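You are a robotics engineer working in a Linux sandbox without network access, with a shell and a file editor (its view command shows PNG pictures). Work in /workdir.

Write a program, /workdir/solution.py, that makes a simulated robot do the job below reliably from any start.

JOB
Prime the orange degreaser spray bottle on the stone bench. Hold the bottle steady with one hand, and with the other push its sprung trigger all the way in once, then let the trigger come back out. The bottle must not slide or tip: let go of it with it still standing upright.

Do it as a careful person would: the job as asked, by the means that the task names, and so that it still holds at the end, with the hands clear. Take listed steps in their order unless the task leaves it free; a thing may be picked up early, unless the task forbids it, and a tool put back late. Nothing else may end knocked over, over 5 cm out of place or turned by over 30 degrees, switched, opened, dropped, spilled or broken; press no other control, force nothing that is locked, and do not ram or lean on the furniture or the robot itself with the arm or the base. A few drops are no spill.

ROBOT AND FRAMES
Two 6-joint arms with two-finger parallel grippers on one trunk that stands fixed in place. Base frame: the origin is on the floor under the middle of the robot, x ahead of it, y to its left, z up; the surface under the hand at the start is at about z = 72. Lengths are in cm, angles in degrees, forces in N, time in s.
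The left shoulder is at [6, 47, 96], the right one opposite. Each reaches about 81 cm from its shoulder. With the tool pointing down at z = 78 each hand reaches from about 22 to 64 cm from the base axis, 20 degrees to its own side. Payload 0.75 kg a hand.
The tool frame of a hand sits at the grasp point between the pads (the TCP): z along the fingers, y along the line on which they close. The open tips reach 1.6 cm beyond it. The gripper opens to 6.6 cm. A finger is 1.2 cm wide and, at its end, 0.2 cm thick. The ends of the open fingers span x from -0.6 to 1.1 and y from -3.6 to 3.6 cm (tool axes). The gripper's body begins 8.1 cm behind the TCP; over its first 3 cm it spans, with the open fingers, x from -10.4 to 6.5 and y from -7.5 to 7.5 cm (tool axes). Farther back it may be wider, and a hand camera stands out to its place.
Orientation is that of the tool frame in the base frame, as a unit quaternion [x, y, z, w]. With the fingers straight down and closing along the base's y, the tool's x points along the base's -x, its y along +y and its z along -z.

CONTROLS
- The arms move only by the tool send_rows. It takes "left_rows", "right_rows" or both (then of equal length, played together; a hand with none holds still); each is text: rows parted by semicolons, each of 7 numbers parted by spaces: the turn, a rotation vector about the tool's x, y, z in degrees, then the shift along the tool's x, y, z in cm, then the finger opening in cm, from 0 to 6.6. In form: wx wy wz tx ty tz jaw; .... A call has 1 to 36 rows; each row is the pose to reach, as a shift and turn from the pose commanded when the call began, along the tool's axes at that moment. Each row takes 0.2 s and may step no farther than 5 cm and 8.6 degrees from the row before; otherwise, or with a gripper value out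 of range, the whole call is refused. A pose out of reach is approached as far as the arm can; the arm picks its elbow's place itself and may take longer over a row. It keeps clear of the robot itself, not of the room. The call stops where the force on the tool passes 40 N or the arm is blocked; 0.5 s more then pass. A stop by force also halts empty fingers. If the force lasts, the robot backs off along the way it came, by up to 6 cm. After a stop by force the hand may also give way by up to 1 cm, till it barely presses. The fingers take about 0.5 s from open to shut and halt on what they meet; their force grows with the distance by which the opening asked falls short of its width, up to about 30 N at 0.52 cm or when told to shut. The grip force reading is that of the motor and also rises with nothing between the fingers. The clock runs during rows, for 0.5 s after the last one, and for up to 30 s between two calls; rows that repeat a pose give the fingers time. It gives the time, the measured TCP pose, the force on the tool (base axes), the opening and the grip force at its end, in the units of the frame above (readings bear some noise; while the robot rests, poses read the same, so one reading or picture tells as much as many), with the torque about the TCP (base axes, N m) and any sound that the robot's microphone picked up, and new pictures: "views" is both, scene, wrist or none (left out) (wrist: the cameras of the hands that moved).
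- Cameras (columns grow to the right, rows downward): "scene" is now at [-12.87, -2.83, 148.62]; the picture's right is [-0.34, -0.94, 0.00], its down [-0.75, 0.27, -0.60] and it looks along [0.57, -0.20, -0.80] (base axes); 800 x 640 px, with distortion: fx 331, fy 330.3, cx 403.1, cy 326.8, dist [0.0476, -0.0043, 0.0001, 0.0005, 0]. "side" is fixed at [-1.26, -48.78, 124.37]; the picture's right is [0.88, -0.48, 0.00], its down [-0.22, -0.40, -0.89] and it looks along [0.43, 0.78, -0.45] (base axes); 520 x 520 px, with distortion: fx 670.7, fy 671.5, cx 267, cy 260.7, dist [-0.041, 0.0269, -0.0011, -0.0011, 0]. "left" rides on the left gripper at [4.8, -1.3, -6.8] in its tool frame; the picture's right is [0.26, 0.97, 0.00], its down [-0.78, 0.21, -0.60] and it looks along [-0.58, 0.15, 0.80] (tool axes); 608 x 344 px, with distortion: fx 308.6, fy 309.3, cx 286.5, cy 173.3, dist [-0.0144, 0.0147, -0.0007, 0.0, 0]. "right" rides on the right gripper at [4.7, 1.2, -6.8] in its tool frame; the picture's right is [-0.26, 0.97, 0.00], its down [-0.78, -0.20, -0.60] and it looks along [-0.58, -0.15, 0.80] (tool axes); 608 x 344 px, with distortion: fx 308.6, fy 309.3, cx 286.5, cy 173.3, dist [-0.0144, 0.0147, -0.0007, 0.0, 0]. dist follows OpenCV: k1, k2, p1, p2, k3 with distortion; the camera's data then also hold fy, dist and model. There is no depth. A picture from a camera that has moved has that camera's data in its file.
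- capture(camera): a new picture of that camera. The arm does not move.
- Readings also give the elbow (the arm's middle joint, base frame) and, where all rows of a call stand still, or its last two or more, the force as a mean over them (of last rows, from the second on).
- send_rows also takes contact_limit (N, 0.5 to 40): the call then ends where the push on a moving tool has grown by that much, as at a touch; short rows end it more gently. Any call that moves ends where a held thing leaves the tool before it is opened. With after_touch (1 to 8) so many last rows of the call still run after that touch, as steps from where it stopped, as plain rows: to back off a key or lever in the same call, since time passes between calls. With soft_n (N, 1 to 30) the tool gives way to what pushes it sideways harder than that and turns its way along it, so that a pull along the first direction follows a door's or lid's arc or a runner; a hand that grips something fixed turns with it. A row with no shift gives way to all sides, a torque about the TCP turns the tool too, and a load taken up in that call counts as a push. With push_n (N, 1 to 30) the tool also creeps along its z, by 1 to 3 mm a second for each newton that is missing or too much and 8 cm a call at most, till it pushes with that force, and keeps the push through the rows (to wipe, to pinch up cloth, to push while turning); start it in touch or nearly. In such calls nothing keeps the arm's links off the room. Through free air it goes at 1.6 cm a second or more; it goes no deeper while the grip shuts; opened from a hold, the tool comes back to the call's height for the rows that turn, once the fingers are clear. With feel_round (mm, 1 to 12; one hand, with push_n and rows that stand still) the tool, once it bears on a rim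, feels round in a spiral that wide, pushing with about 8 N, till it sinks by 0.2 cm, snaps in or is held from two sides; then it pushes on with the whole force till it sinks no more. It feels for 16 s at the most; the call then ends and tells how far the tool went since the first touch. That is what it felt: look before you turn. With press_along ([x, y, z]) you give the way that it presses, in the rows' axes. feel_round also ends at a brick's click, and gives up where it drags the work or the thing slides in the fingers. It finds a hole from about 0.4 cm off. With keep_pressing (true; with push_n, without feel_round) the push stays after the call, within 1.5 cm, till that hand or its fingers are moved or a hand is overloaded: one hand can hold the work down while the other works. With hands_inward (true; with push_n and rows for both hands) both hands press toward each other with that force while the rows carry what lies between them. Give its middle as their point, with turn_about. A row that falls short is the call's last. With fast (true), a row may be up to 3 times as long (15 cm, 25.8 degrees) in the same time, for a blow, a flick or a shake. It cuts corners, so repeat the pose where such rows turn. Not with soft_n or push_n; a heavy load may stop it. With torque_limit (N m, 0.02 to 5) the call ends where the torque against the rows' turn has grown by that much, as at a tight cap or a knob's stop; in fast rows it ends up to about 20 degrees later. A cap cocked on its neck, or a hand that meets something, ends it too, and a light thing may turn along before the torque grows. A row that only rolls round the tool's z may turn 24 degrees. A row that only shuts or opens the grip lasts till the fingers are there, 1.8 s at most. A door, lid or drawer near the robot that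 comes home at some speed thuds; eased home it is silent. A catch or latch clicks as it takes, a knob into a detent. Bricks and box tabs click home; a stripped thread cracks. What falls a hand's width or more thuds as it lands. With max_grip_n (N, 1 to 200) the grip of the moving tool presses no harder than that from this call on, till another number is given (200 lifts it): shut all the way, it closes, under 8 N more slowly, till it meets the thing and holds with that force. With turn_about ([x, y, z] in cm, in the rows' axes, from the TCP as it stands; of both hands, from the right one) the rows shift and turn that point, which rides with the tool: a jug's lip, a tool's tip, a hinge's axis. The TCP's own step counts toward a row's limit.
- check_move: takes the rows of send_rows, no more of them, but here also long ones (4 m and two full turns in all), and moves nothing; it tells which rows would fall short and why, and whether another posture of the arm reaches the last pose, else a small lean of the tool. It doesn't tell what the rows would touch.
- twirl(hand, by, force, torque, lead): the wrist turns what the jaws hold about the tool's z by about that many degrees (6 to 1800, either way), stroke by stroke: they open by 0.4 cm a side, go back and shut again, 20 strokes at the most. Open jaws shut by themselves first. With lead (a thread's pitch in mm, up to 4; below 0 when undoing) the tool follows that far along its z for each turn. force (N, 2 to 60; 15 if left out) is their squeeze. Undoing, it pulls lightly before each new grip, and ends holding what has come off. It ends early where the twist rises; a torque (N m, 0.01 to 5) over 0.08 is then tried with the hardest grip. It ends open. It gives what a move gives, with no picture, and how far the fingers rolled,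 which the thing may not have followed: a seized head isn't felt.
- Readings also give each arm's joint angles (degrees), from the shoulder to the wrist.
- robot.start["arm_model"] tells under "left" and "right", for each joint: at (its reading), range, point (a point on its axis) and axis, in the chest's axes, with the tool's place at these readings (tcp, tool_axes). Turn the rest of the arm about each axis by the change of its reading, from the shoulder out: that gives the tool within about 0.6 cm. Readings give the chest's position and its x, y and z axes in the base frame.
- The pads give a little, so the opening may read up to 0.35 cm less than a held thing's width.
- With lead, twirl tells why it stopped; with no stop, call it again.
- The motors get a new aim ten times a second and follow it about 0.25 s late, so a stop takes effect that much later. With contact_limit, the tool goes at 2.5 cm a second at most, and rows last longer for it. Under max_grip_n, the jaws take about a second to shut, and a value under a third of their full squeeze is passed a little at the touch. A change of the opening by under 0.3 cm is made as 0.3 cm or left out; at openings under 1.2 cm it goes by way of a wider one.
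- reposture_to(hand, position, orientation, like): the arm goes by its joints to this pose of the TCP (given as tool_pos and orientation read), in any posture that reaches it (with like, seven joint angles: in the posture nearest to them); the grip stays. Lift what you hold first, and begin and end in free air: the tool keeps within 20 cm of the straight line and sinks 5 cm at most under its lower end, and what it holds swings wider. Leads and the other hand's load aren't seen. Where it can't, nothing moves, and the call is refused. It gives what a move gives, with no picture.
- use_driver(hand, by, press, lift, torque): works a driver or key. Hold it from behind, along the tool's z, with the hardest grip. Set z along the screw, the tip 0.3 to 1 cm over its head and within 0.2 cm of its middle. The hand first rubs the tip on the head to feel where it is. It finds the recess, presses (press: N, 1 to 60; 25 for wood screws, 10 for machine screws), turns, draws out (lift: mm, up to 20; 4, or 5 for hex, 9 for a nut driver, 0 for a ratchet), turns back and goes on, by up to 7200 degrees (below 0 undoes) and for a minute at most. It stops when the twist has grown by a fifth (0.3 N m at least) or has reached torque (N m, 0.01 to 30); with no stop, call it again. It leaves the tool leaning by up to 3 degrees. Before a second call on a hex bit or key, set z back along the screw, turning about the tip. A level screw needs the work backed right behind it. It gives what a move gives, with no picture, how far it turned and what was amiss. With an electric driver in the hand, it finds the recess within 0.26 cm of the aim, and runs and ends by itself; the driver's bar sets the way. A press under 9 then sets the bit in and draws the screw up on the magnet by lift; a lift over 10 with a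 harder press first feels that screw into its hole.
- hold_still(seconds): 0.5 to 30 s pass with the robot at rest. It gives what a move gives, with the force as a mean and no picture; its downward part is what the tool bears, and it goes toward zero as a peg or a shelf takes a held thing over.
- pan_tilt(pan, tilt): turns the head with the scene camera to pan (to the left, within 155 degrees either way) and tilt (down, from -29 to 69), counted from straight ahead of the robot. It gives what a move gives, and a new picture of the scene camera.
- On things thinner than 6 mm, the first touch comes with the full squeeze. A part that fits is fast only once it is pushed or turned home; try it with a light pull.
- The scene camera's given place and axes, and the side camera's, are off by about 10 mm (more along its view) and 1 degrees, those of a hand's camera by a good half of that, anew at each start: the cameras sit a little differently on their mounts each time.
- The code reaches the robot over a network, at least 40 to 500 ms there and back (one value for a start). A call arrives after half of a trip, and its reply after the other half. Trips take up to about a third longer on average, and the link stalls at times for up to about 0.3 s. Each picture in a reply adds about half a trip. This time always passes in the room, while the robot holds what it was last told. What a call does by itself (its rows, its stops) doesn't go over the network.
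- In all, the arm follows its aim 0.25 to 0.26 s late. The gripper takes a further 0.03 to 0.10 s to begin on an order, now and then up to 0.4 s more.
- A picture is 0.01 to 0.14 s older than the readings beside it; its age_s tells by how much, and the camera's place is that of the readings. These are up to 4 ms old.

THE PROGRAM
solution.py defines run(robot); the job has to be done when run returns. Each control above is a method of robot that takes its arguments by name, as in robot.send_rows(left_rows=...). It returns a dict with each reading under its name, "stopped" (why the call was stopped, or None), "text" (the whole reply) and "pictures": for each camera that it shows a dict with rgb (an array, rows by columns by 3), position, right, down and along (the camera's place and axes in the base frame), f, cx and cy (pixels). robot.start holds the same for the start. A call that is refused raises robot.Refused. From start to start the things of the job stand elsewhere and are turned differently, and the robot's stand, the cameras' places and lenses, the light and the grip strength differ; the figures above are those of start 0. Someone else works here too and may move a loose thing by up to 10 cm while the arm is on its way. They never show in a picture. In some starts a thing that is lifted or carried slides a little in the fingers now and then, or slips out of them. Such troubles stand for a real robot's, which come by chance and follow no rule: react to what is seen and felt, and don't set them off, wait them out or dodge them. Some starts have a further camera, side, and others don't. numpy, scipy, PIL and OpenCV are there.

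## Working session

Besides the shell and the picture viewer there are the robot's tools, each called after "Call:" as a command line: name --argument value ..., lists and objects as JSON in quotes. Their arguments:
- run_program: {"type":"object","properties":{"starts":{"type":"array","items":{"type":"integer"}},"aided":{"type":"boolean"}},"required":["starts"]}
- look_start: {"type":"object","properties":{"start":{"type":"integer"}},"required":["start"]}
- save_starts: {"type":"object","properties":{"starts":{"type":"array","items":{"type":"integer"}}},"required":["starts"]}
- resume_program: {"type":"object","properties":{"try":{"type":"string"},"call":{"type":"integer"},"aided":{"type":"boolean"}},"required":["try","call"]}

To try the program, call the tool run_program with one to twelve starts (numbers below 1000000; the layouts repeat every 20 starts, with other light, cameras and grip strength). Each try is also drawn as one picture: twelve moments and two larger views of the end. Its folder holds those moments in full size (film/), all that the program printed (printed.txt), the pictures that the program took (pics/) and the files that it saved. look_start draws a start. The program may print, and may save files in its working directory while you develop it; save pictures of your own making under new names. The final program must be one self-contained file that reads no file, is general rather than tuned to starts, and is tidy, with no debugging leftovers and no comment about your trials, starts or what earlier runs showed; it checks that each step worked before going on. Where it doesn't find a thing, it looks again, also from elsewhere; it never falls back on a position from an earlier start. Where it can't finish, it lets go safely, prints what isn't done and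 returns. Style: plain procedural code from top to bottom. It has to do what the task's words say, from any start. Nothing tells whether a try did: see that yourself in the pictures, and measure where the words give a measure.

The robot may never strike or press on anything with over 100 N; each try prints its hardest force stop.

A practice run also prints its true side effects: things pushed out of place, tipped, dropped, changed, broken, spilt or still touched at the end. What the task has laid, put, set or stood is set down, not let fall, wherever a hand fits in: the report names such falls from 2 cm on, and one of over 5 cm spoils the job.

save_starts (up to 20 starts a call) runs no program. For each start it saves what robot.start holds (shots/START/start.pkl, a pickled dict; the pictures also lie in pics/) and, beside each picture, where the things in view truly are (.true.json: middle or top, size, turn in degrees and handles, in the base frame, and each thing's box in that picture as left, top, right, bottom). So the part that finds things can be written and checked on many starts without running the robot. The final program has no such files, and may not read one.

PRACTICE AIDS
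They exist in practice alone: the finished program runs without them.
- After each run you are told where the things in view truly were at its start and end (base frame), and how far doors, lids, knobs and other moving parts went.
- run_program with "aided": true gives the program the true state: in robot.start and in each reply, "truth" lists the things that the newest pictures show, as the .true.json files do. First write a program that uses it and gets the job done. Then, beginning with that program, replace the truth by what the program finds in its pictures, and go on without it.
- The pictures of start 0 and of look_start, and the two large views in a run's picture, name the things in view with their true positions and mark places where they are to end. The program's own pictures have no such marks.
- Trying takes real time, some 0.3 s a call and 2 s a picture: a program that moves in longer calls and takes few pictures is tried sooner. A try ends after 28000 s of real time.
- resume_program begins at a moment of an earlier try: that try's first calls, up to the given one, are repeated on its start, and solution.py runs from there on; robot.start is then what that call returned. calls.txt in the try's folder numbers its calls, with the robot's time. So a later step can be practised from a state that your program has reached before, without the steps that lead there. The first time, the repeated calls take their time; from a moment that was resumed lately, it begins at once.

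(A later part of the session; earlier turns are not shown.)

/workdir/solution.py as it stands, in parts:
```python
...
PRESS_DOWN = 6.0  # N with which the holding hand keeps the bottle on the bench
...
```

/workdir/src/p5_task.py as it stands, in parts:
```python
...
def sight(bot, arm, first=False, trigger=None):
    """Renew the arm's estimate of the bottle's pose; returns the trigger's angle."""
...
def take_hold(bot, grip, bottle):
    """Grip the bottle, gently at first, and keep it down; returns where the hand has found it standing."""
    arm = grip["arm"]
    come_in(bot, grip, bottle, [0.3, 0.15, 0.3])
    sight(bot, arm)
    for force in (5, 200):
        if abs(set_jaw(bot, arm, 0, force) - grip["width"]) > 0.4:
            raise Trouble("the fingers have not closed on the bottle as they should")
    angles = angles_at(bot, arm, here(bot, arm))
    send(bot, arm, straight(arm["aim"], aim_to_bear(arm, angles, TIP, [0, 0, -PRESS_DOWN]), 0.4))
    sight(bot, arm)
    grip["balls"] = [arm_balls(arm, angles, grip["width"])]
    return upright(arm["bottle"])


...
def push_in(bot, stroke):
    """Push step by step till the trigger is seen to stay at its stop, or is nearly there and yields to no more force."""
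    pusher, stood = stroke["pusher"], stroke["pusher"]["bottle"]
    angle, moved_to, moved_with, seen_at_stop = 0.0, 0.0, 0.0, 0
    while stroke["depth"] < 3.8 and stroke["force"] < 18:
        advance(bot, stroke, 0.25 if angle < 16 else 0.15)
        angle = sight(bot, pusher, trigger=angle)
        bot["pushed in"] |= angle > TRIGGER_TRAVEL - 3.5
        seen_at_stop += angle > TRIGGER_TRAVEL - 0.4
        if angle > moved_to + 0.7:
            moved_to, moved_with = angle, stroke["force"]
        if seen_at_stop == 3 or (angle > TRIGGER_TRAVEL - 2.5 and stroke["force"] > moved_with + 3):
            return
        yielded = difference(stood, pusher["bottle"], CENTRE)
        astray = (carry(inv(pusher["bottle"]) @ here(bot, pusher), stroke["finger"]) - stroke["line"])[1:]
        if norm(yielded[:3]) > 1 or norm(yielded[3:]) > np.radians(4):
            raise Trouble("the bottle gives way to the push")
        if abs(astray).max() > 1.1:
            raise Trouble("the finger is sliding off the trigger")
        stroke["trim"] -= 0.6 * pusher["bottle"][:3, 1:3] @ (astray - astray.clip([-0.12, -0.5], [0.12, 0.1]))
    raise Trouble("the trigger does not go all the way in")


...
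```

View /workdir/tmp/z0.png

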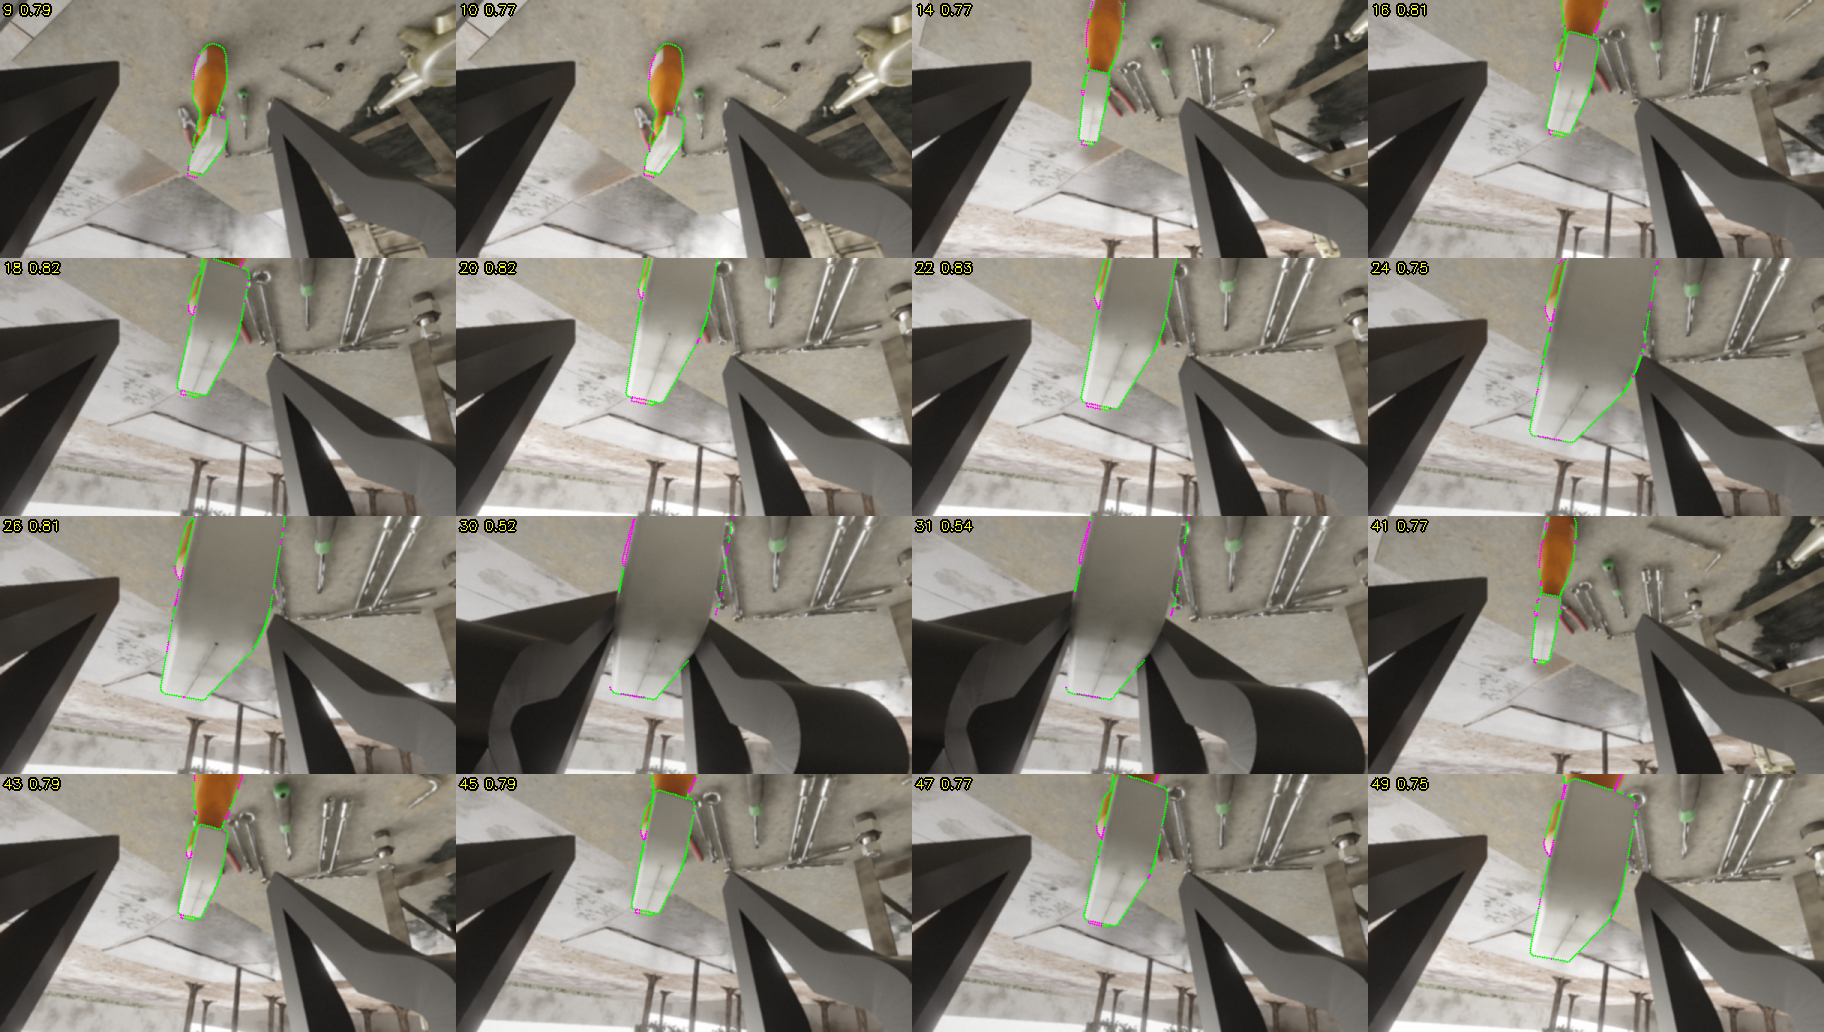

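```bash
cd /workdir/dev && python t11.py 013_start399 013_start332 | cut -c1-150
```

```text
/workdir/runs/013_start399
41 P 12 d0.28 f0.0 0.0 0.0] H 13 br [ 0.0 0.0 mv [ 0.00 0.00 0.00] tip [ 5.48 0.23 16.87] q0.84 [ 0.12 0.97] -0.0 [ -0.1 0.0 0.0] 0
43 P 11 d0.53 f0.0 -0.0 -0.0] H 12 br [ 0.0 -0.0 mv [-0.01 0.00 0.00] tip [ 5.26 0.24 16.81] q0.84 [ 0.25 0.96] -0.0 [ -0.1 0.0 0.0] 0
45 P 8 d0.74 f0.3 -0.1 -0.0] H 10 br [ 0.1 -0.0 mv [-0.02 0.00 0.01] tip [ 5.02 0.30 16.93] q0.84 [ 0.32 0.96] -0.0 [ -0.1 0.0 0.0] 0
47 P 8 d1.02 f0.0 -0.1 -0.1] H 13 br [ 0.2 -0.0 mv [-0.03 -0.01 0.01] tip [ 4.77 0.23 16.86] q0.83 [ 0.42 0.92] -0.0 [ -0.1 0.0 0.0] 0
49 P 6 d1.24 f0.3 -0.2 -0.2] H 8 br [ 0.3 0.0 mv [-0.03 -0.02 0.01] tip [ 4.57 0.24 16.74] q0.83 [ 0.38 0.93] -0.0 [ -0.1 -0.0 0.0] 0
51 P 8 d1.25 f2.0 -0.2 -0.2] H 8 br [ 0.5 0.1 mv [-0.03 -0.02 0.01] tip [ 4.58 0.32 16.80] q0.84 [ 0.29 0.91] -0.0 [ -0.1 -0.0 0.0] 0
53 P 9 d1.31 f3.3 -0.3 -0.2] H 10 br [ 0.8 0.1 mv [-0.08 -0.00 0.03] tip [ 4.56 0.33 16.81] q0.85 [ 0.40 0.92] -0.0 [ -0.1 -0.0 0.1] 0
55 P 9 d1.30 f5.1 -0.4 -0.2] H 17 br [ 1.0 0.3 mv [-0.05 -0.02 0.02] tip [ 4.55 0.34 16.81] q0.83 [ 0.42 0.93] -0.0 [ -0.1 -0.0 0.0] 0
57 P 7 d1.39 f6.2 -0.5 -0.2] H 15 br [ 1.1 0.4 mv [-0.05 -0.04 0.02] tip [ 4.47 0.30 17.01] q0.84 [ 1.64 0.95] 1.2 [ -0.1 -0.0 0.0] 0
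59 P 9 d1.40 f7.9 -0.5 -0.3] H 13 br [ 1.3 0.7 mv [-0.03 -0.08 0.01] tip [ 4.40 0.30 16.99] q0.83 [ 3.02 0.93] 2.5 [ -0.1 -0.0 0.0] 0
61 P 13 d1.52 f8.8 -0.6 -0.4] H 15 br [ 1.4 1.2 mv [-0.03 -0.12 0.01] tip [ 4.31 0.29 16.95] q0.84 [ 5.22 0.94] 4.9 [ -0.1 -0.0 0.0] 0
63 P 13 d1.59 f10.1 -0.7 -0.5] H 18 br [ 1.5 1.7 mv [-0.03 -0.13 0.01] tip [ 4.20 0.27 16.94] q0.83 [ 7.47 0.96] 7.1 [ -0.1 -0.0 0.0] 0
65 P 16 d1.77 f10.6 -0.7 -0.6] H 19 br [ 1.6 2.2 mv [-0.02 -0.14 0.01] tip [ 4.03 0.25 16.93] q0.85 [10.67 0.98] 10.4 [ -0.1 -0.0 0.0] 0
67 P 17 d1.89 f11.5 -0.7 -0.6] H 22 br [ 1.6 2.8 mv [-0.00 -0.13 0.01] tip [ 3.92 0.24 16.91] q0.83 [13.00 0.94] 12.8 [ -0.1 -0.0 0.0] 0
69 P 18 d1.98 f12.6 -0.8 -0.7] H 18 br [ 1.6 3.2 mv [ 0.01 -0.12 -0.01] tip [ 3.79 0.24 16.88] q0.84 [15.53 0.95] 15.3 [ -0.1 -0.0 0.0] 0
71 P 21 d2.11 f13.4 -0.8 -0.8] H 21 br [ 1.5 3.7 mv [ 0.03 -0.14 -0.01] tip [ 3.65 0.24 16.86] q0.82 [18.49 0.94] 18.3 [ -0.0 -0.1 0.0] 0
73 P 18 d2.21 f13.8 -0.8 -0.8] H 25 br [ 1.3 4.3 mv [ 0.05 -0.15 0.00] tip [ 3.58 0.23 16.86] q0.81 [20.08 0.94] 20.0 [ -0.0 -0.1 0.0] 0
75 P 22 d2.23 f14.7 -0.9 -0.8] H 24 br [ 1.2 4.8 mv [ 0.04 -0.11 -0.01] tip [ 3.57 0.23 16.86] q0.80 [20.18 0.93] 20.0 [ -0.0 -0.1 0.0] 0
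77 P 22 d2.21 f15.9 -0.9 -0.9] H 22 br [ 0.9 5.1 mv [ 0.07 -0.07 0.04] tip [ 3.57 0.23 16.86] q0.81 [20.19 0.92] 20.0 [ -0.0 -0.1 0.0] 0
78 P 18 d1.90 f10.0 -0.6 -0.6] H 17 br [ 0.3 3.7 mv [ 0.06 -0.10 0.04]
79 P 15 d1.59 f6.3 -0.4 -0.4] H 16 br [ 0.1 2.6 mv [ 0.03 -0.05 0.03]
80 P 10 d1.41 f2.9 -0.2 -0.2] H 14 br [ -0.0 1.9 mv [ 0.02 -0.05 0.02]
81 P 8 d1.21 f0.8 -0.2 -0.2] H 11 br [ -0.0 1.4 mv [-0.01 -0.04 -0.01]
82 P 7 d1.02 f0.0 -0.1 -0.1] H 14 br [ 0.0 1.0 mv [-0.01 -0.03 -0.01]
83 P 10 d0.63 f0.3 -0.1 -0.1] H 7 br [ 0.1 0.9 mv [-0.01 -0.06 -0.01]
84 P 10 d0.29 f0.1 -0.0 -0.0] H 9 br [ 0.1 0.8 mv [-0.02 -0.07 -0.01]
85 P 9 d-0.04 f0.0 -0.0 -0.0] H 9 br [ 0.1 0.9 mv [-0.02 -0.08 -0.01]
86 P 5 d-0.40 f0.1 -0.0 -0.0] H 9 br [ 0.1 0.9 mv [-0.02 -0.08 0.00]
87 P 4 d-0.40 f0.1 -0.0 -0.0] H 9 br [ 0.1 0.9 mv [-0.02 -0.08 0.00] tip [ 6.07 -0.02 16.19] q0.83 [ 0.46 0.96] -0.0 [ -0.1 -0.0 0.0] 0
/workdir/runs/013_start332
38 P 7 d0.28 f0.0 0.0 0.0] H 8 br [ -0.0 -0.0 mv [ 0.00 0.00 0.00] tip [ 5.06 0.12 16.42] q0.79 [ 0.42 0.90] -0.0 [ 0.0 0.0 0.0] 0
40 P 2 d0.74 f0.0 0.0 0.0] H 10 br [ -0.0 -0.0 mv [-0.01 -0.01 0.00] tip [ 4.64 0.14 16.43] q0.78 [ 0.38 0.88] -0.0 [ 0.0 0.0 0.0] 0
42 P 5 d0.92 f0.5 0.0 0.0] H 9 br [ 0.3 0.1 mv [-0.09 -0.02 0.01] tip [ 4.56 0.35 16.29] q0.79 [ 0.41 0.90] -0.0 [ -0.1 0.1 0.1] 0
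44 P 8 d0.98 f1.8 -0.1 0.0] H 8 br [ 0.6 0.1 mv [-0.10 -0.02 0.01] tip [ 4.51 0.35 16.27] q0.78 [ 1.22 0.90] 0.8 [ -0.1 0.1 0.1] 0
46 P 10 d1.15 f2.4 -0.1 0.0] H 10 br [ 1.2 0.2 mv [-0.15 -0.03 0.02] tip [ 4.39 0.34 16.24] q0.78 [ 3.34 0.88] 2.8 [ -0.1 0.1 0.1] 0
48 P 8 d1.30 f3.1 -0.2 0.0] H 12 br [ 1.9 0.3 mv [-0.17 -0.03 0.02] tip [ 4.26 0.34 16.21] q0.79 [ 5.29 0.89] 4.7 [ -0.1 0.0 0.1] 1
50 P 12 d1.42 f4.0 -0.2 0.0] H 11 br [ 2.6 0.4 mv [-0.18 -0.03 0.02] tip [ 4.15 0.33 16.19] q0.78 [ 7.21 0.89] 6.7 [ -0.1 0.0 0.1] 0
52 P 9 d1.59 f4.5 -0.3 0.0] H 13 br [ 3.3 0.6 mv [-0.19 -0.04 0.02] tip [ 4.01 0.33 16.17] q0.78 [ 9.38 0.88] 9.0 [ -0.1 0.0 0.1] 1
54 P 12 d1.75 f5.2 -0.3 0.0] H 14 br [ 4.1 0.7 mv [-0.17 -0.02 0.01] tip [ 3.84 0.35 16.14] q0.77 [12.02 0.87] 11.6 [ -0.1 0.0 0.1] 0
56 P 12 d1.89 f5.9 -0.4 0.1] H 16 br [ 4.8 0.8 mv [-0.18 -0.03 0.01] tip [ 3.68 0.34 16.14] q0.78 [14.43 0.86] 14.0 [ -0.1 0.0 0.1] 1
58 P 16 d1.94 f7.3 -0.4 0.1] H 17 br [ 5.4 0.9 mv [-0.14 -0.01 0.00] tip [ 3.60 0.36 16.12] q0.77 [15.83 0.85] 15.3 [ -0.1 0.1 0.1] 0
60 P 17 d2.08 f8.1 -0.5 0.2] H 17 br [ 5.9 0.9 mv [-0.11 -0.00 -0.02] tip [ 3.43 0.34 16.14] q0.79 [18.80 0.86] 18.1 [ -0.1 0.1 0.1] 0
62 P 18 d2.11 f9.0 -0.5 0.2] H 17 br [ 6.0 0.7 mv [-0.01 0.03 -0.03] tip [ 3.32 0.32 16.16] q0.77 [20.78 0.84] 19.9 [ 0.0 0.1 0.0] 0
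64 P 16 d2.17 f9.6 -0.6 0.2] H 21 br [ 6.1 0.6 mv [-0.06 0.02 -0.03] tip [ 3.31 0.31 16.16] q0.78 [20.91 0.84] 20.0 [ -0.1 0.1 0.1] 0
66 P 18 d2.20 f10.4 -0.6 0.3] H 19 br [ 6.4 0.6 mv [-0.08 0.02 -0.02] tip [ 3.31 0.31 16.16] q0.76 [20.97 0.84] 20.0 [ -0.1 0.1 0.1] 0
67 P 10 d1.82 f7.0 -0.4 0.2] H 16 br [ 4.4 0.2 mv [-0.05 0.05 -0.03]
68 P 6 d1.38 f5.2 -0.3 0.1] H 14 br [ 3.0 -0.1 mv [-0.05 0.04 -0.03]
69 P 6 d0.96 f3.9 -0.2 0.1] H 11 br [ 2.0 -0.2 mv [-0.03 0.04 -0.03]
70 P 5 d0.74 f1.6 -0.1 0.0] H 10 br [ 1.2 -0.5 mv [ 0.03 0.08 -0.04]
71 P 6 d0.48 f0.4 -0.1 0.0] H 11 br [ 0.5 -0.7 mv [ 0.05 0.09 -0.04]
72 P 4 d0.13 f0.3 -0.0 0.0] H 10 br [ 0.1 -0.8 mv [ 0.05 0.08 -0.04]
73 P 7 d-0.16 f0.0 -0.0 0.0] H 11 br [ -0.1 -0.8 mv [ 0.05 0.07 -0.04]
74 P 6 d-0.16 f0.0 -0.0 0.0] H 10 br [ -0.1 -0.8 mv [ 0.04 0.06 -0.04] tip [ 5.44 0.13 16.40] q0.78 [ 0.46 0.90] -0.0 [ 0.0 0.1 0.0] 0
```

```bash
cd /workdir && python - <<'EOF'
def sub(p,a,b):
    s=open(p).read(); assert s.count(a)==1,(p,a,s.count(a)); open(p,'w').write(s.replace(a,b))
sub('src/p5_task.py','''-PRESS_DOWN]), 0.4))
    sight(bot, arm)
''','''-PRESS_DOWN]), 0.4))
''')
sub('src/p5_task.py','stroke["force"] < 18','stroke["force"] < 22')
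sub('src/p5_task.py','''"""Push step by step till the trigger is seen to stay at its stop, or is nearly there and yields to no more force."""''','''"""Push step by step till the trigger is seen to stay at its stop, or more force takes it no nearer to that."""''')
EOF
cat src/p*.py > solution.py; awk 'length>120{print NR": "length}' solution.py; wc solution.py; python -m pyflakes solution.py 2>&1 | head; python - <<'EOF'
import ast,re
s=open('/workdir/solution.py').read(); t=ast.parse(s)
names=[n.name for n in t.body if isinstance(n,(ast.FunctionDef,ast.ClassDef))]+[x.id for n in t.body if isinstance(n,ast.Assign) for tg in n.targets for x in ast.walk(tg) if isinstance(x,ast.Name)]
print('unused',[n for n in names if len(re.findall(r'\b'+n+r'\b',s))<2])
print('truth' in s, 'open(' in s, 'pickle' in s)
L=s.split('\n')
for i,l in enumerate(L):
    if l.startswith('# ---'): print(i,[x=='' for x in L[i-3:i]],l[60:])
EOF
```

```text
  890  5607 43426 solution.py
python3.13: No module named pyflakes
unused []
False False False
25 [False, True, True] ------ geometry
75 [False, True, True] ------ the bottle's shape
141 [False, True, True] ------ pictures
201 [False, True, True] ------ a hand camera's place, from its own fingers
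255 [False, True, True] ------ the bottle in a picture
393 [False, True, True] ------ the arms
553 [False, True, True] ------ where the hands go
669 [False, True, True] ------ looking
718 [False, True, True] ------ coming and going
778 [False, True, True] ------ the stroke
854 [False, True, True] ------ the job
```

Call:
run_program --starts '[4000,4021,4042,4063,4084,4105,4126,4147,4168,4189]'

```text
start 4000: the program ran to its end; ended at 143 s after 95 calls; force stops 0; side effects: none; picture: runs/014_start4000/film.png
truly, at the start (base frame, cm): degreaser spray middle [35.0, -2.3, 83.2], turned 165.0 degrees; degreaser spray trigger middle [38.0, -3.1, 90.0], turned to -0.0 degrees (shut 0.0, open 20.0); cover bolt middle [45.0, 20.4, 72.4], turned -26.0 degrees; cover bolt middle [47.0, 27.4, 72.4], turned 51.0 degrees; flywheel nut middle [52.5, 23.5, 72.5], turned -70.0 degrees; bent holding rod middle [53.9, 15.6, 72.3], turned -152.0 degrees; flat screwdriver middle [54.8, 1.0, 73.1], turned -24.0 degrees; puller bolt middle [65.5, 12.5, 77.9], turned to 0.0 degrees (shut 0.0, open 1440.0); puller spindle middle [65.5, 12.5, 75.6], slid to 0.0 (shut 0.0, open 0.6); flywheel puller middle [65.5, 12.5, 74.0], turned -90.0 degrees; short t-spanner middle [63.2, 6.4, 73.0], turned -117.0 degrees; pliers middle [51.7, -11.8, 72.8], turned 160.0 degrees; small ring spanner middle [54.8, -8.3, 72.4], turned 157.0 degrees; magneto cover middle [61.0, 39.3, 74.6], turned -104.0 degrees; long ring spanner middle [57.7, -6.8, 72.4], turned 156.0 degrees; long t-spanner middle [62.5, 4.1, 72.7], turned -115.0 degrees
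truly, at the end (base frame, cm): degreaser spray middle [35.0, -2.2, 83.2], turned 166.0 degrees; degreaser spray trigger middle [37.9, -2.9, 90.0], turned to -0.0 degrees (shut 0.0, open 20.0); cover bolt middle [45.6, 53.9, 72.4], turned -9.0 degrees; cover bolt middle [47.0, 27.4, 72.4], turned 51.0 degrees; cover bolt middle [45.0, 20.4, 72.4], turned -26.0 degrees; cover bolt middle [50.0, 56.8, 72.4], turned -49.0 degrees
truly, parts that move: degreaser spray trigger turns from 0 (shut) to 20 (open) degrees: -0 at the start, -0 to 20 on the way, -0 at the end; puller bolt turns from 0 (shut) to 1440 (open) degrees: 0 at the start, 0 to 0 on the way, 0 at the end; puller spindle slides from 0 (shut) to 6 (open) mm: 0 at the start, 0 to 0 on the way, 0 at the end
Primed. The bottle stands upright, 0.1 cm from where it was found.

start 4021: the program ran to its end; ended at 141 s after 86 calls; force stops 0; side effects: none; picture: runs/014_start4021/film.png
truly, at the start (base frame, cm): degreaser spray middle [38.0, 11.5, 83.2], turned 121.0 degrees; degreaser spray trigger middle [39.6, 8.8, 90.0], turned to -0.0 degrees (shut 0.0, open 20.0); cover bolt middle [50.0, 25.4, 72.4], turned -26.0 degrees; cover bolt middle [52.0, 32.4, 72.4], turned 51.0 degrees; flywheel nut middle [57.5, 28.5, 72.5], turned -70.0 degrees; bent holding rod middle [58.9, 20.6, 72.3], turned -152.0 degrees; magneto cover middle [66.0, 44.3, 74.6], turned -104.0 degrees; pliers middle [56.7, -6.8, 72.8], turned 160.0 degrees; flat screwdriver middle [59.8, 6.0, 73.1], turned -24.0 degrees; puller bolt middle [70.5, 17.5, 77.9], turned to 0.0 degrees (shut 0.0, open 1440.0); small ring spanner middle [59.8, -3.3, 72.4], turned 157.0 degrees; puller spindle middle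 [70.5, 17.5, 75.6], slid to 0.0 (shut 0.0, open 0.6); cover bolt middle [50.6, 58.9, 72.4], turned -9.0 degrees
truly, at the end (base frame, cm): degreaser spray middle [38.0, 11.6, 83.2], turned 122.0 degrees; degreaser spray trigger middle [39.6, 9.0, 90.0], turned to -0.0 degrees (shut 0.0, open 20.0); cover bolt middle [52.0, 32.4, 72.4], turned 51.0 degrees; cover bolt middle [50.0, 25.4, 72.4], turned -26.0 degrees
truly, parts that move: degreaser spray trigger turns from 0 (shut) to 20 (open) degrees: -0 at the start, -0 to 20 on the way, -0 at the end; puller bolt turns from 0 (shut) to 1440 (open) degrees: 0 at the start, 0 to 0 on the way, 0 at the end; puller spindle slides from 0 (shut) to 6 (open) mm: 0 at the start, 0 to 0 on the way, 0 at the end
Primed. The bottle stands upright, 0.1 cm from where it was found.

start 4042: the program ran to its end; ended at 156 s after 85 calls; force stops 0; side effects: none; picture: runs/014_start4042/film.png
truly, at the start (base frame, cm): degreaser spray middle [46.7, 8.9, 83.2], turned -78.0 degrees; degreaser spray trigger middle [46.1, 11.9, 90.0], turned to -0.0 degrees (shut 0.0, open 20.0); pliers middle [61.7, -1.8, 72.8], turned 160.0 degrees; cover bolt middle [55.0, 30.4, 72.4], turned -26.0 degrees; small ring spanner middle [64.9, 1.8, 72.4], turned 157.0 degrees; cover bolt middle [57.0, 37.4, 72.4], turned 51.0 degrees; long ring spanner middle [67.7, 3.2, 72.4], turned 156.0 degrees; flat screwdriver middle [64.8, 11.0, 73.1], turned -24.0 degrees; flywheel nut middle [62.5, 33.5, 72.5], turned -70.0 degrees; bent holding rod middle [63.9, 25.6, 72.3], turned -152.0 degrees
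truly, at the end (base frame, cm): degreaser spray middle [46.6, 8.8, 83.2], turned -77.0 degrees; degreaser spray trigger middle [45.9, 11.8, 90.0], turned to -0.0 degrees (shut 0.0, open 20.0)
truly, parts that move: degreaser spray trigger turns from 0 (shut) to 20 (open) degrees: -0 at the start, -0 to 20 on the way, -0 at the end; puller bolt turns from 0 (shut) to 1440 (open) degrees: 0 at the start, 0 to 0 on the way, 0 at the end; puller spindle slides from 0 (shut) to 6 (open) mm: 0 at the start, 0 to 0 on the way, 0 at the end
Primed. The bottle stands upright, 0.3 cm from where it was found.

start 4063: the program ran to its end; ended at 392 s after 212 calls; force stops 0; side effects: none; picture: runs/014_start4063/film.png
truly, at the start (base frame, cm): degreaser spray middle [49.2, 10.9, 83.2], turned 57.0 degrees; degreaser spray trigger middle [47.6, 8.3, 90.0], turned to -0.0 degrees (shut 0.0, open 20.0); cover bolt middle [55.0, 25.4, 72.4], turned -26.0 degrees; cover bolt middle [57.0, 32.4, 72.4], turned 51.0 degrees; flywheel nut middle [62.5, 28.5, 72.5], turned -70.0 degrees; bent holding rod middle [63.9, 20.6, 72.3], turned -152.0 degrees; pliers middle [61.7, -6.8, 72.8], turned 160.0 degrees; magneto cover middle [71.0, 44.3, 74.6], turned -104.0 degrees; small ring spanner middle [64.9, -3.2, 72.4], turned 157.0 degrees; flat screwdriver middle [64.8, 6.0, 73.1], turned -24.0 degrees; puller bolt middle [75.5, 17.5, 77.9], turned to 0.0 degrees (shut 0.0, open 1440.0); cover bolt middle [55.6, 58.9, 72.4], turned -9.0 degrees; puller spindle middle [75.5, 17.5, 75.6], slid to 0.0 (shut 0.0, open 0.6); long ring spanner middle [67.7, -1.8, 72.4], turned 156.0 degrees; flywheel puller middle [75.5, 17.5, 74.0], turned -90.0 degrees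; cover bolt middle [79.4, 32.1, 72.4], turned 91.0 degrees
truly, at the end (base frame, cm): degreaser spray middle [49.3, 11.0, 83.2], turned 57.0 degrees; degreaser spray trigger middle [47.7, 8.4, 90.0], turned to -0.0 degrees (shut 0.0, open 20.0)
truly, parts that move: degreaser spray trigger turns from 0 (shut) to 20 (open) degrees: -0 at the start, -0 to 20 on the way, -0 at the end; puller bolt turns from 0 (shut) to 1440 (open) degrees: 0 at the start, 0 to 0 on the way, 0 at the end; puller spindle slides from 0 (shut) to 6 (open) mm: 0 at the start, 0 to 0 on the way, 0 at the end
Beginning anew, as the right camera does not show the bottle where it was.
Beginning anew, as the right camera does not show the bottle where it was.
Primed. The bottle stands upright, 0.1 cm from where it was found.

start 4084: the program ran to its end; ended at 168 s after 96 calls; force stops 0; side effects: none; picture: runs/014_start4084/film.png
truly, at the start (base frame, cm): degreaser spray middle [29.1, -3.8, 83.2], turned -134.0 degrees; degreaser spray trigger middle [31.2, -1.6, 90.0], turned to -0.0 degrees (shut 0.0, open 20.0); cover bolt middle [50.0, 20.4, 72.4], turned -26.0 degrees; cover bolt middle [52.0, 27.4, 72.4], turned 51.0 degrees; bent holding rod middle [58.9, 15.6, 72.3], turned -152.0 degrees; flywheel nut middle [57.5, 23.5, 72.5], turned -70.0 degrees; flat screwdriver middle [59.8, 1.0, 73.1], turned -24.0 degrees; pliers middle [56.7, -11.8, 72.8], turned 160.0 degrees; small ring spanner middle [59.9, -8.2, 72.4], turned 157.0 degrees; puller bolt middle [70.5, 12.5, 77.9], turned to 0.0 degrees (shut 0.0, open 1440.0); long ring spanner middle [62.7, -6.8, 72.4], turned 156.0 degrees; puller spindle middle [70.5, 12.5, 75.6], slid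 to 0.0 (shut 0.0, open 0.6); flywheel puller middle [70.5, 12.5, 74.0], turned -90.0 degrees; short t-spanner middle [68.2, 6.4, 73.0], turned -117.0 degrees; long t-spanner middle [67.5, 4.2, 72.7], turned -115.0 degrees; magneto cover middle [66.0, 39.3, 74.6], turned -104.0 degrees
truly, at the end (base frame, cm): degreaser spray middle [29.4, -4.2, 83.2], turned -135.0 degrees; degreaser spray trigger middle [31.5, -2.0, 90.0], turned to -0.0 degrees (shut 0.0, open 20.0); cover bolt middle [50.6, 53.9, 72.4], turned -9.0 degrees; cover bolt middle [52.0, 27.4, 72.4], turned 51.0 degrees
truly, parts that move: degreaser spray trigger turns from 0 (shut) to 20 (open) degrees: -0 at the start, -0 to 20 on the way, -0 at the end; puller bolt turns from 0 (shut) to 1440 (open) degrees: 0 at the start, 0 to 0 on the way, 0 at the end; puller spindle slides from 0 (shut) to 6 (open) mm: 0 at the start, 0 to 0 on the way, 0 at the end
Primed. The bottle stands upright, 0.5 cm from where it was found.

start 4105: the program ran to its end; ended at 133 s after 80 calls; force stops 0; side effects: none; picture: runs/014_start4105/film.png
truly, at the start (base frame, cm): degreaser spray middle [44.9, 5.5, 83.2], turned -162.0 degrees; degreaser spray trigger middle [47.8, 6.4, 90.0], turned to -0.0 degrees (shut 0.0, open 20.0); cover bolt middle [55.0, 20.4, 72.4], turned -26.0 degrees; cover bolt middle [57.0, 27.4, 72.4], turned 51.0 degrees; pliers middle [61.7, -11.8, 72.8], turned 160.0 degrees; flywheel nut middle [62.5, 23.5, 72.5], turned -70.0 degrees; small ring spanner middle [64.9, -8.2, 72.4], turned 157.0 degrees; bent holding rod middle [63.9, 15.6, 72.3], turned -152.0 degrees; flat screwdriver middle [64.8, 1.0, 73.1], turned -24.0 degrees; long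 ring spanner middle [67.7, -6.8, 72.4], turned 156.0 degrees
truly, at the end (base frame, cm): degreaser spray middle [44.8, 5.3, 83.2], turned -163.0 degrees; degreaser spray trigger middle [47.8, 6.2, 90.0], turned to -0.0 degrees (shut 0.0, open 20.0)
truly, parts that move: degreaser spray trigger turns from 0 (shut) to 20 (open) degrees: -0 at the start, -0 to 20 on the way, -0 at the end; puller bolt turns from 0 (shut) to 1440 (open) degrees: 0 at the start, 0 to 0 on the way, 0 at the end
Primed. The bottle stands upright, 0.3 cm from where it was found.

start 4126: the program ran to its end; ended at 146 s after 87 calls; force stops 0; side effects: none; picture: runs/014_start4126/film.png
truly, at the start (base frame, cm): degreaser spray middle [37.4, 2.1, 83.2], turned 47.0 degrees; degreaser spray trigger middle [35.3, -0.2, 90.0], turned to -0.0 degrees (shut 0.0, open 20.0); cover bolt middle [45.0, 20.4, 72.4], turned -26.0 degrees; pliers middle [51.7, -11.8, 72.8], turned 160.0 degrees; cover bolt middle [47.0, 27.4, 72.4], turned 51.0 degrees; small ring spanner middle [54.8, -8.3, 72.4], turned 157.0 degrees; flat screwdriver middle [54.8, 1.0, 73.1], turned -24.0 degrees; flywheel nut middle [52.5, 23.5, 72.5], turned -70.0 degrees; long ring spanner middle [57.7, -6.8, 72.4], turned 156.0 degrees; bent holding rod middle [53.9, 15.6, 72.3], turned -152.0 degrees; puller bolt middle [65.5, 12.5, 77.9], turned to 0.0 degrees (shut 0.0, open 1440.0); puller spindle middle [65.5, 12.5, 75.6], slid to 0.0 (shut 0.0, open 0.6); magneto cover middle [61.0, 39.3, 74.6], turned -104.0 degrees; flywheel puller middle [65.5, 12.5, 74.0], turned -90.0 degrees; long t-spanner middle [62.5, 4.1, 72.7], turned -115.0 degrees; short t-spanner middle [63.2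, 6.4, 73.0], turned -117.0 degrees
truly, at the end (base frame, cm): degreaser spray middle [37.5, 2.1, 83.2], turned 47.0 degrees; degreaser spray trigger middle [35.3, -0.1, 90.0], turned to -0.0 degrees (shut 0.0, open 20.0); cover bolt middle [45.6, 53.9, 72.4], turned -9.0 degrees; cover bolt middle [47.0, 27.4, 72.4], turned 51.0 degrees; cover bolt middle [45.0, 20.4, 72.4], turned -26.0 degrees; cover bolt middle [50.0, 56.8, 72.4], turned -49.0 degrees
truly, parts that move: degreaser spray trigger turns from 0 (shut) to 20 (open) degrees: -0 at the start, -0 to 20 on the way, -0 at the end; puller bolt turns from 0 (shut) to 1440 (open) degrees: 0 at the start, 0 to 0 on the way, 0 at the end; puller spindle slides from 0 (shut) to 6 (open) mm: 0 at the start, 0 to 0 on the way, 0 at the end
Primed. The bottle stands upright, 0.0 cm from where it was found.

start 4147: the program ran to its end; ended at 180 s after 89 calls; force stops 0; side effects: none; picture: runs/014_start4147/film.png
truly, at the start (base frame, cm): degreaser spray middle [44.0, 0.2, 83.2], turned 142.0 degrees; degreaser spray trigger middle [46.4, -1.7, 90.0], turned to -0.0 degrees (shut 0.0, open 20.0); cover bolt middle [55.0, 25.4, 72.4], turned -26.0 degrees; pliers middle [61.7, -6.8, 72.8], turned 160.0 degrees; cover bolt middle [57.0, 32.4, 72.4], turned 51.0 degrees; flywheel nut middle [62.5, 28.5, 72.5], turned -70.0 degrees; small ring spanner middle [64.8, -3.3, 72.4], turned 157.0 degrees; bent holding rod middle [63.9, 20.6, 72.3], turned -152.0 degrees; flat screwdriver middle [64.8, 6.0, 73.1], turned -24.0 degrees; long ring spanner middle [67.7, -1.8, 72.4], turned 156.0 degrees; puller bolt middle [75.5, 17.5, 77.9], turned to 0.0 degrees (shut 0.0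, open 1440.0); puller spindle middle [75.5, 17.5, 75.6], slid to 0.0 (shut 0.0, open 0.6); flywheel puller middle [75.5, 17.5, 74.0], turned -90.0 degrees
truly, at the end (base frame, cm): degreaser spray middle [44.0, 0.3, 83.2], turned 143.0 degrees; degreaser spray trigger middle [46.4, -1.5, 90.0], turned to -0.0 degrees (shut 0.0, open 20.0)
truly, parts that move: degreaser spray trigger turns from 0 (shut) to 20 (open) degrees: -0 at the start, -0 to 20 on the way, -0 at the end; puller bolt turns from 0 (shut) to 1440 (open) degrees: 0 at the start, 0 to 0 on the way, 0 at the end; puller spindle slides from 0 (shut) to 6 (open) mm: 0 at the start, 0 to 0 on the way, 0 at the end
Beginning anew, as the left camera does not show the bottle where it was.
Primed. The bottle stands upright, 0.2 cm from where it was found.

start 4168: the program ran to its end; ended at 141 s after 83 calls; force stops 0; side effects: none; picture: runs/014_start4168/film.png
truly, at the start (base frame, cm): degreaser spray middle [39.5, -10.1, 83.2], turned -51.0 degrees; degreaser spray trigger middle [37.6, -7.7, 90.0], turned to -0.0 degrees (shut 0.0, open 20.0); pliers middle [61.7, -11.8, 72.8], turned 160.0 degrees; small ring spanner middle [64.8, -8.3, 72.4], turned 157.0 degrees
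truly, at the end (base frame, cm): degreaser spray middle [39.4, -10.2, 83.2], turned -52.0 degrees; degreaser spray trigger middle [37.5, -7.8, 90.0], turned to -0.0 degrees (shut 0.0, open 20.0)
truly, parts that move: degreaser spray trigger turns from 0 (shut) to 20 (open) degrees: -0 at the start, -0 to 20 on the way, -0 at the end; puller bolt turns from 0 (shut) to 1440 (open) degrees: 0 at the start, 0 to 0 on the way, 0 at the end; puller spindle slides from 0 (shut) to 6 (open) mm: 0 at the start, 0 to 0 on the way, 0 at the end
Primed. The bottle stands upright, 0.1 cm from where it was found.

start 4189: the program ran to its end; ended at 146 s after 95 calls; force stops 0; side effects: none; picture: runs/014_start4189/film.png
truly, at the start (base frame, cm): degreaser spray middle [42.7, 11.6, 83.2], turned 122.0 degrees; degreaser spray trigger middle [44.4, 9.0, 90.0], turned to -0.0 degrees (shut 0.0, open 20.0); cover bolt middle [50.0, 30.4, 72.4], turned -26.0 degrees; cover bolt middle [52.0, 37.4, 72.4], turned 51.0 degrees; flywheel nut middle [57.5, 33.5, 72.5], turned -70.0 degrees; bent holding rod middle [58.9, 25.6, 72.3], turned -152.0 degrees; flat screwdriver middle [59.8, 11.0, 73.1], turned -24.0 degrees; puller bolt middle [70.5, 22.5, 77.9], turned to 0.0 degrees (shut 0.0, open 1440.0); puller spindle middle [70.5, 22.5, 75.6], slid to 0.0 (shut 0.0, open 0.6); flywheel puller middle [70.5, 22.5, 74.0], turned -90.0 degrees; magneto cover middle [66.0, 49.3, 74.6], turned -104.0 degrees; short t-spanner middle [68.2, 16.4, 73.0], turned -117.0 degrees; small ring spanner middle [59.9, 1.8, 72.4], turned 157.0 degrees; long ring spanner middle [62.7, 3.2, 72.4], turned 156.0 degrees; long t-spanner middle [67.5, 14.2, 72.7],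 turned -115.0 degrees; pliers middle [56.7, -1.8, 72.8], turned 160.0 degrees
truly, at the end (base frame, cm): degreaser spray middle [42.7, 11.6, 83.2], turned 122.0 degrees; degreaser spray trigger middle [44.3, 9.0, 90.0], turned to -0.0 degrees (shut 0.0, open 20.0); cover bolt middle [50.0, 30.4, 72.4], turned -26.0 degrees; cover bolt middle [52.0, 37.4, 72.4], turned 51.0 degrees
truly, parts that move: degreaser spray trigger turns from 0 (shut) to 20 (open) degrees: -0 at the start, -0 to 20 on the way, -0 at the end; puller bolt turns from 0 (shut) to 1440 (open) degrees: 0 at the start, 0 to 0 on the way, 0 at the end; puller spindle slides from 0 (shut) to 6 (open) mm: 0 at the start, 0 to 0 on the way, 0 at the end
Primed. The bottle stands upright, 0.1 cm from where it was found.
```

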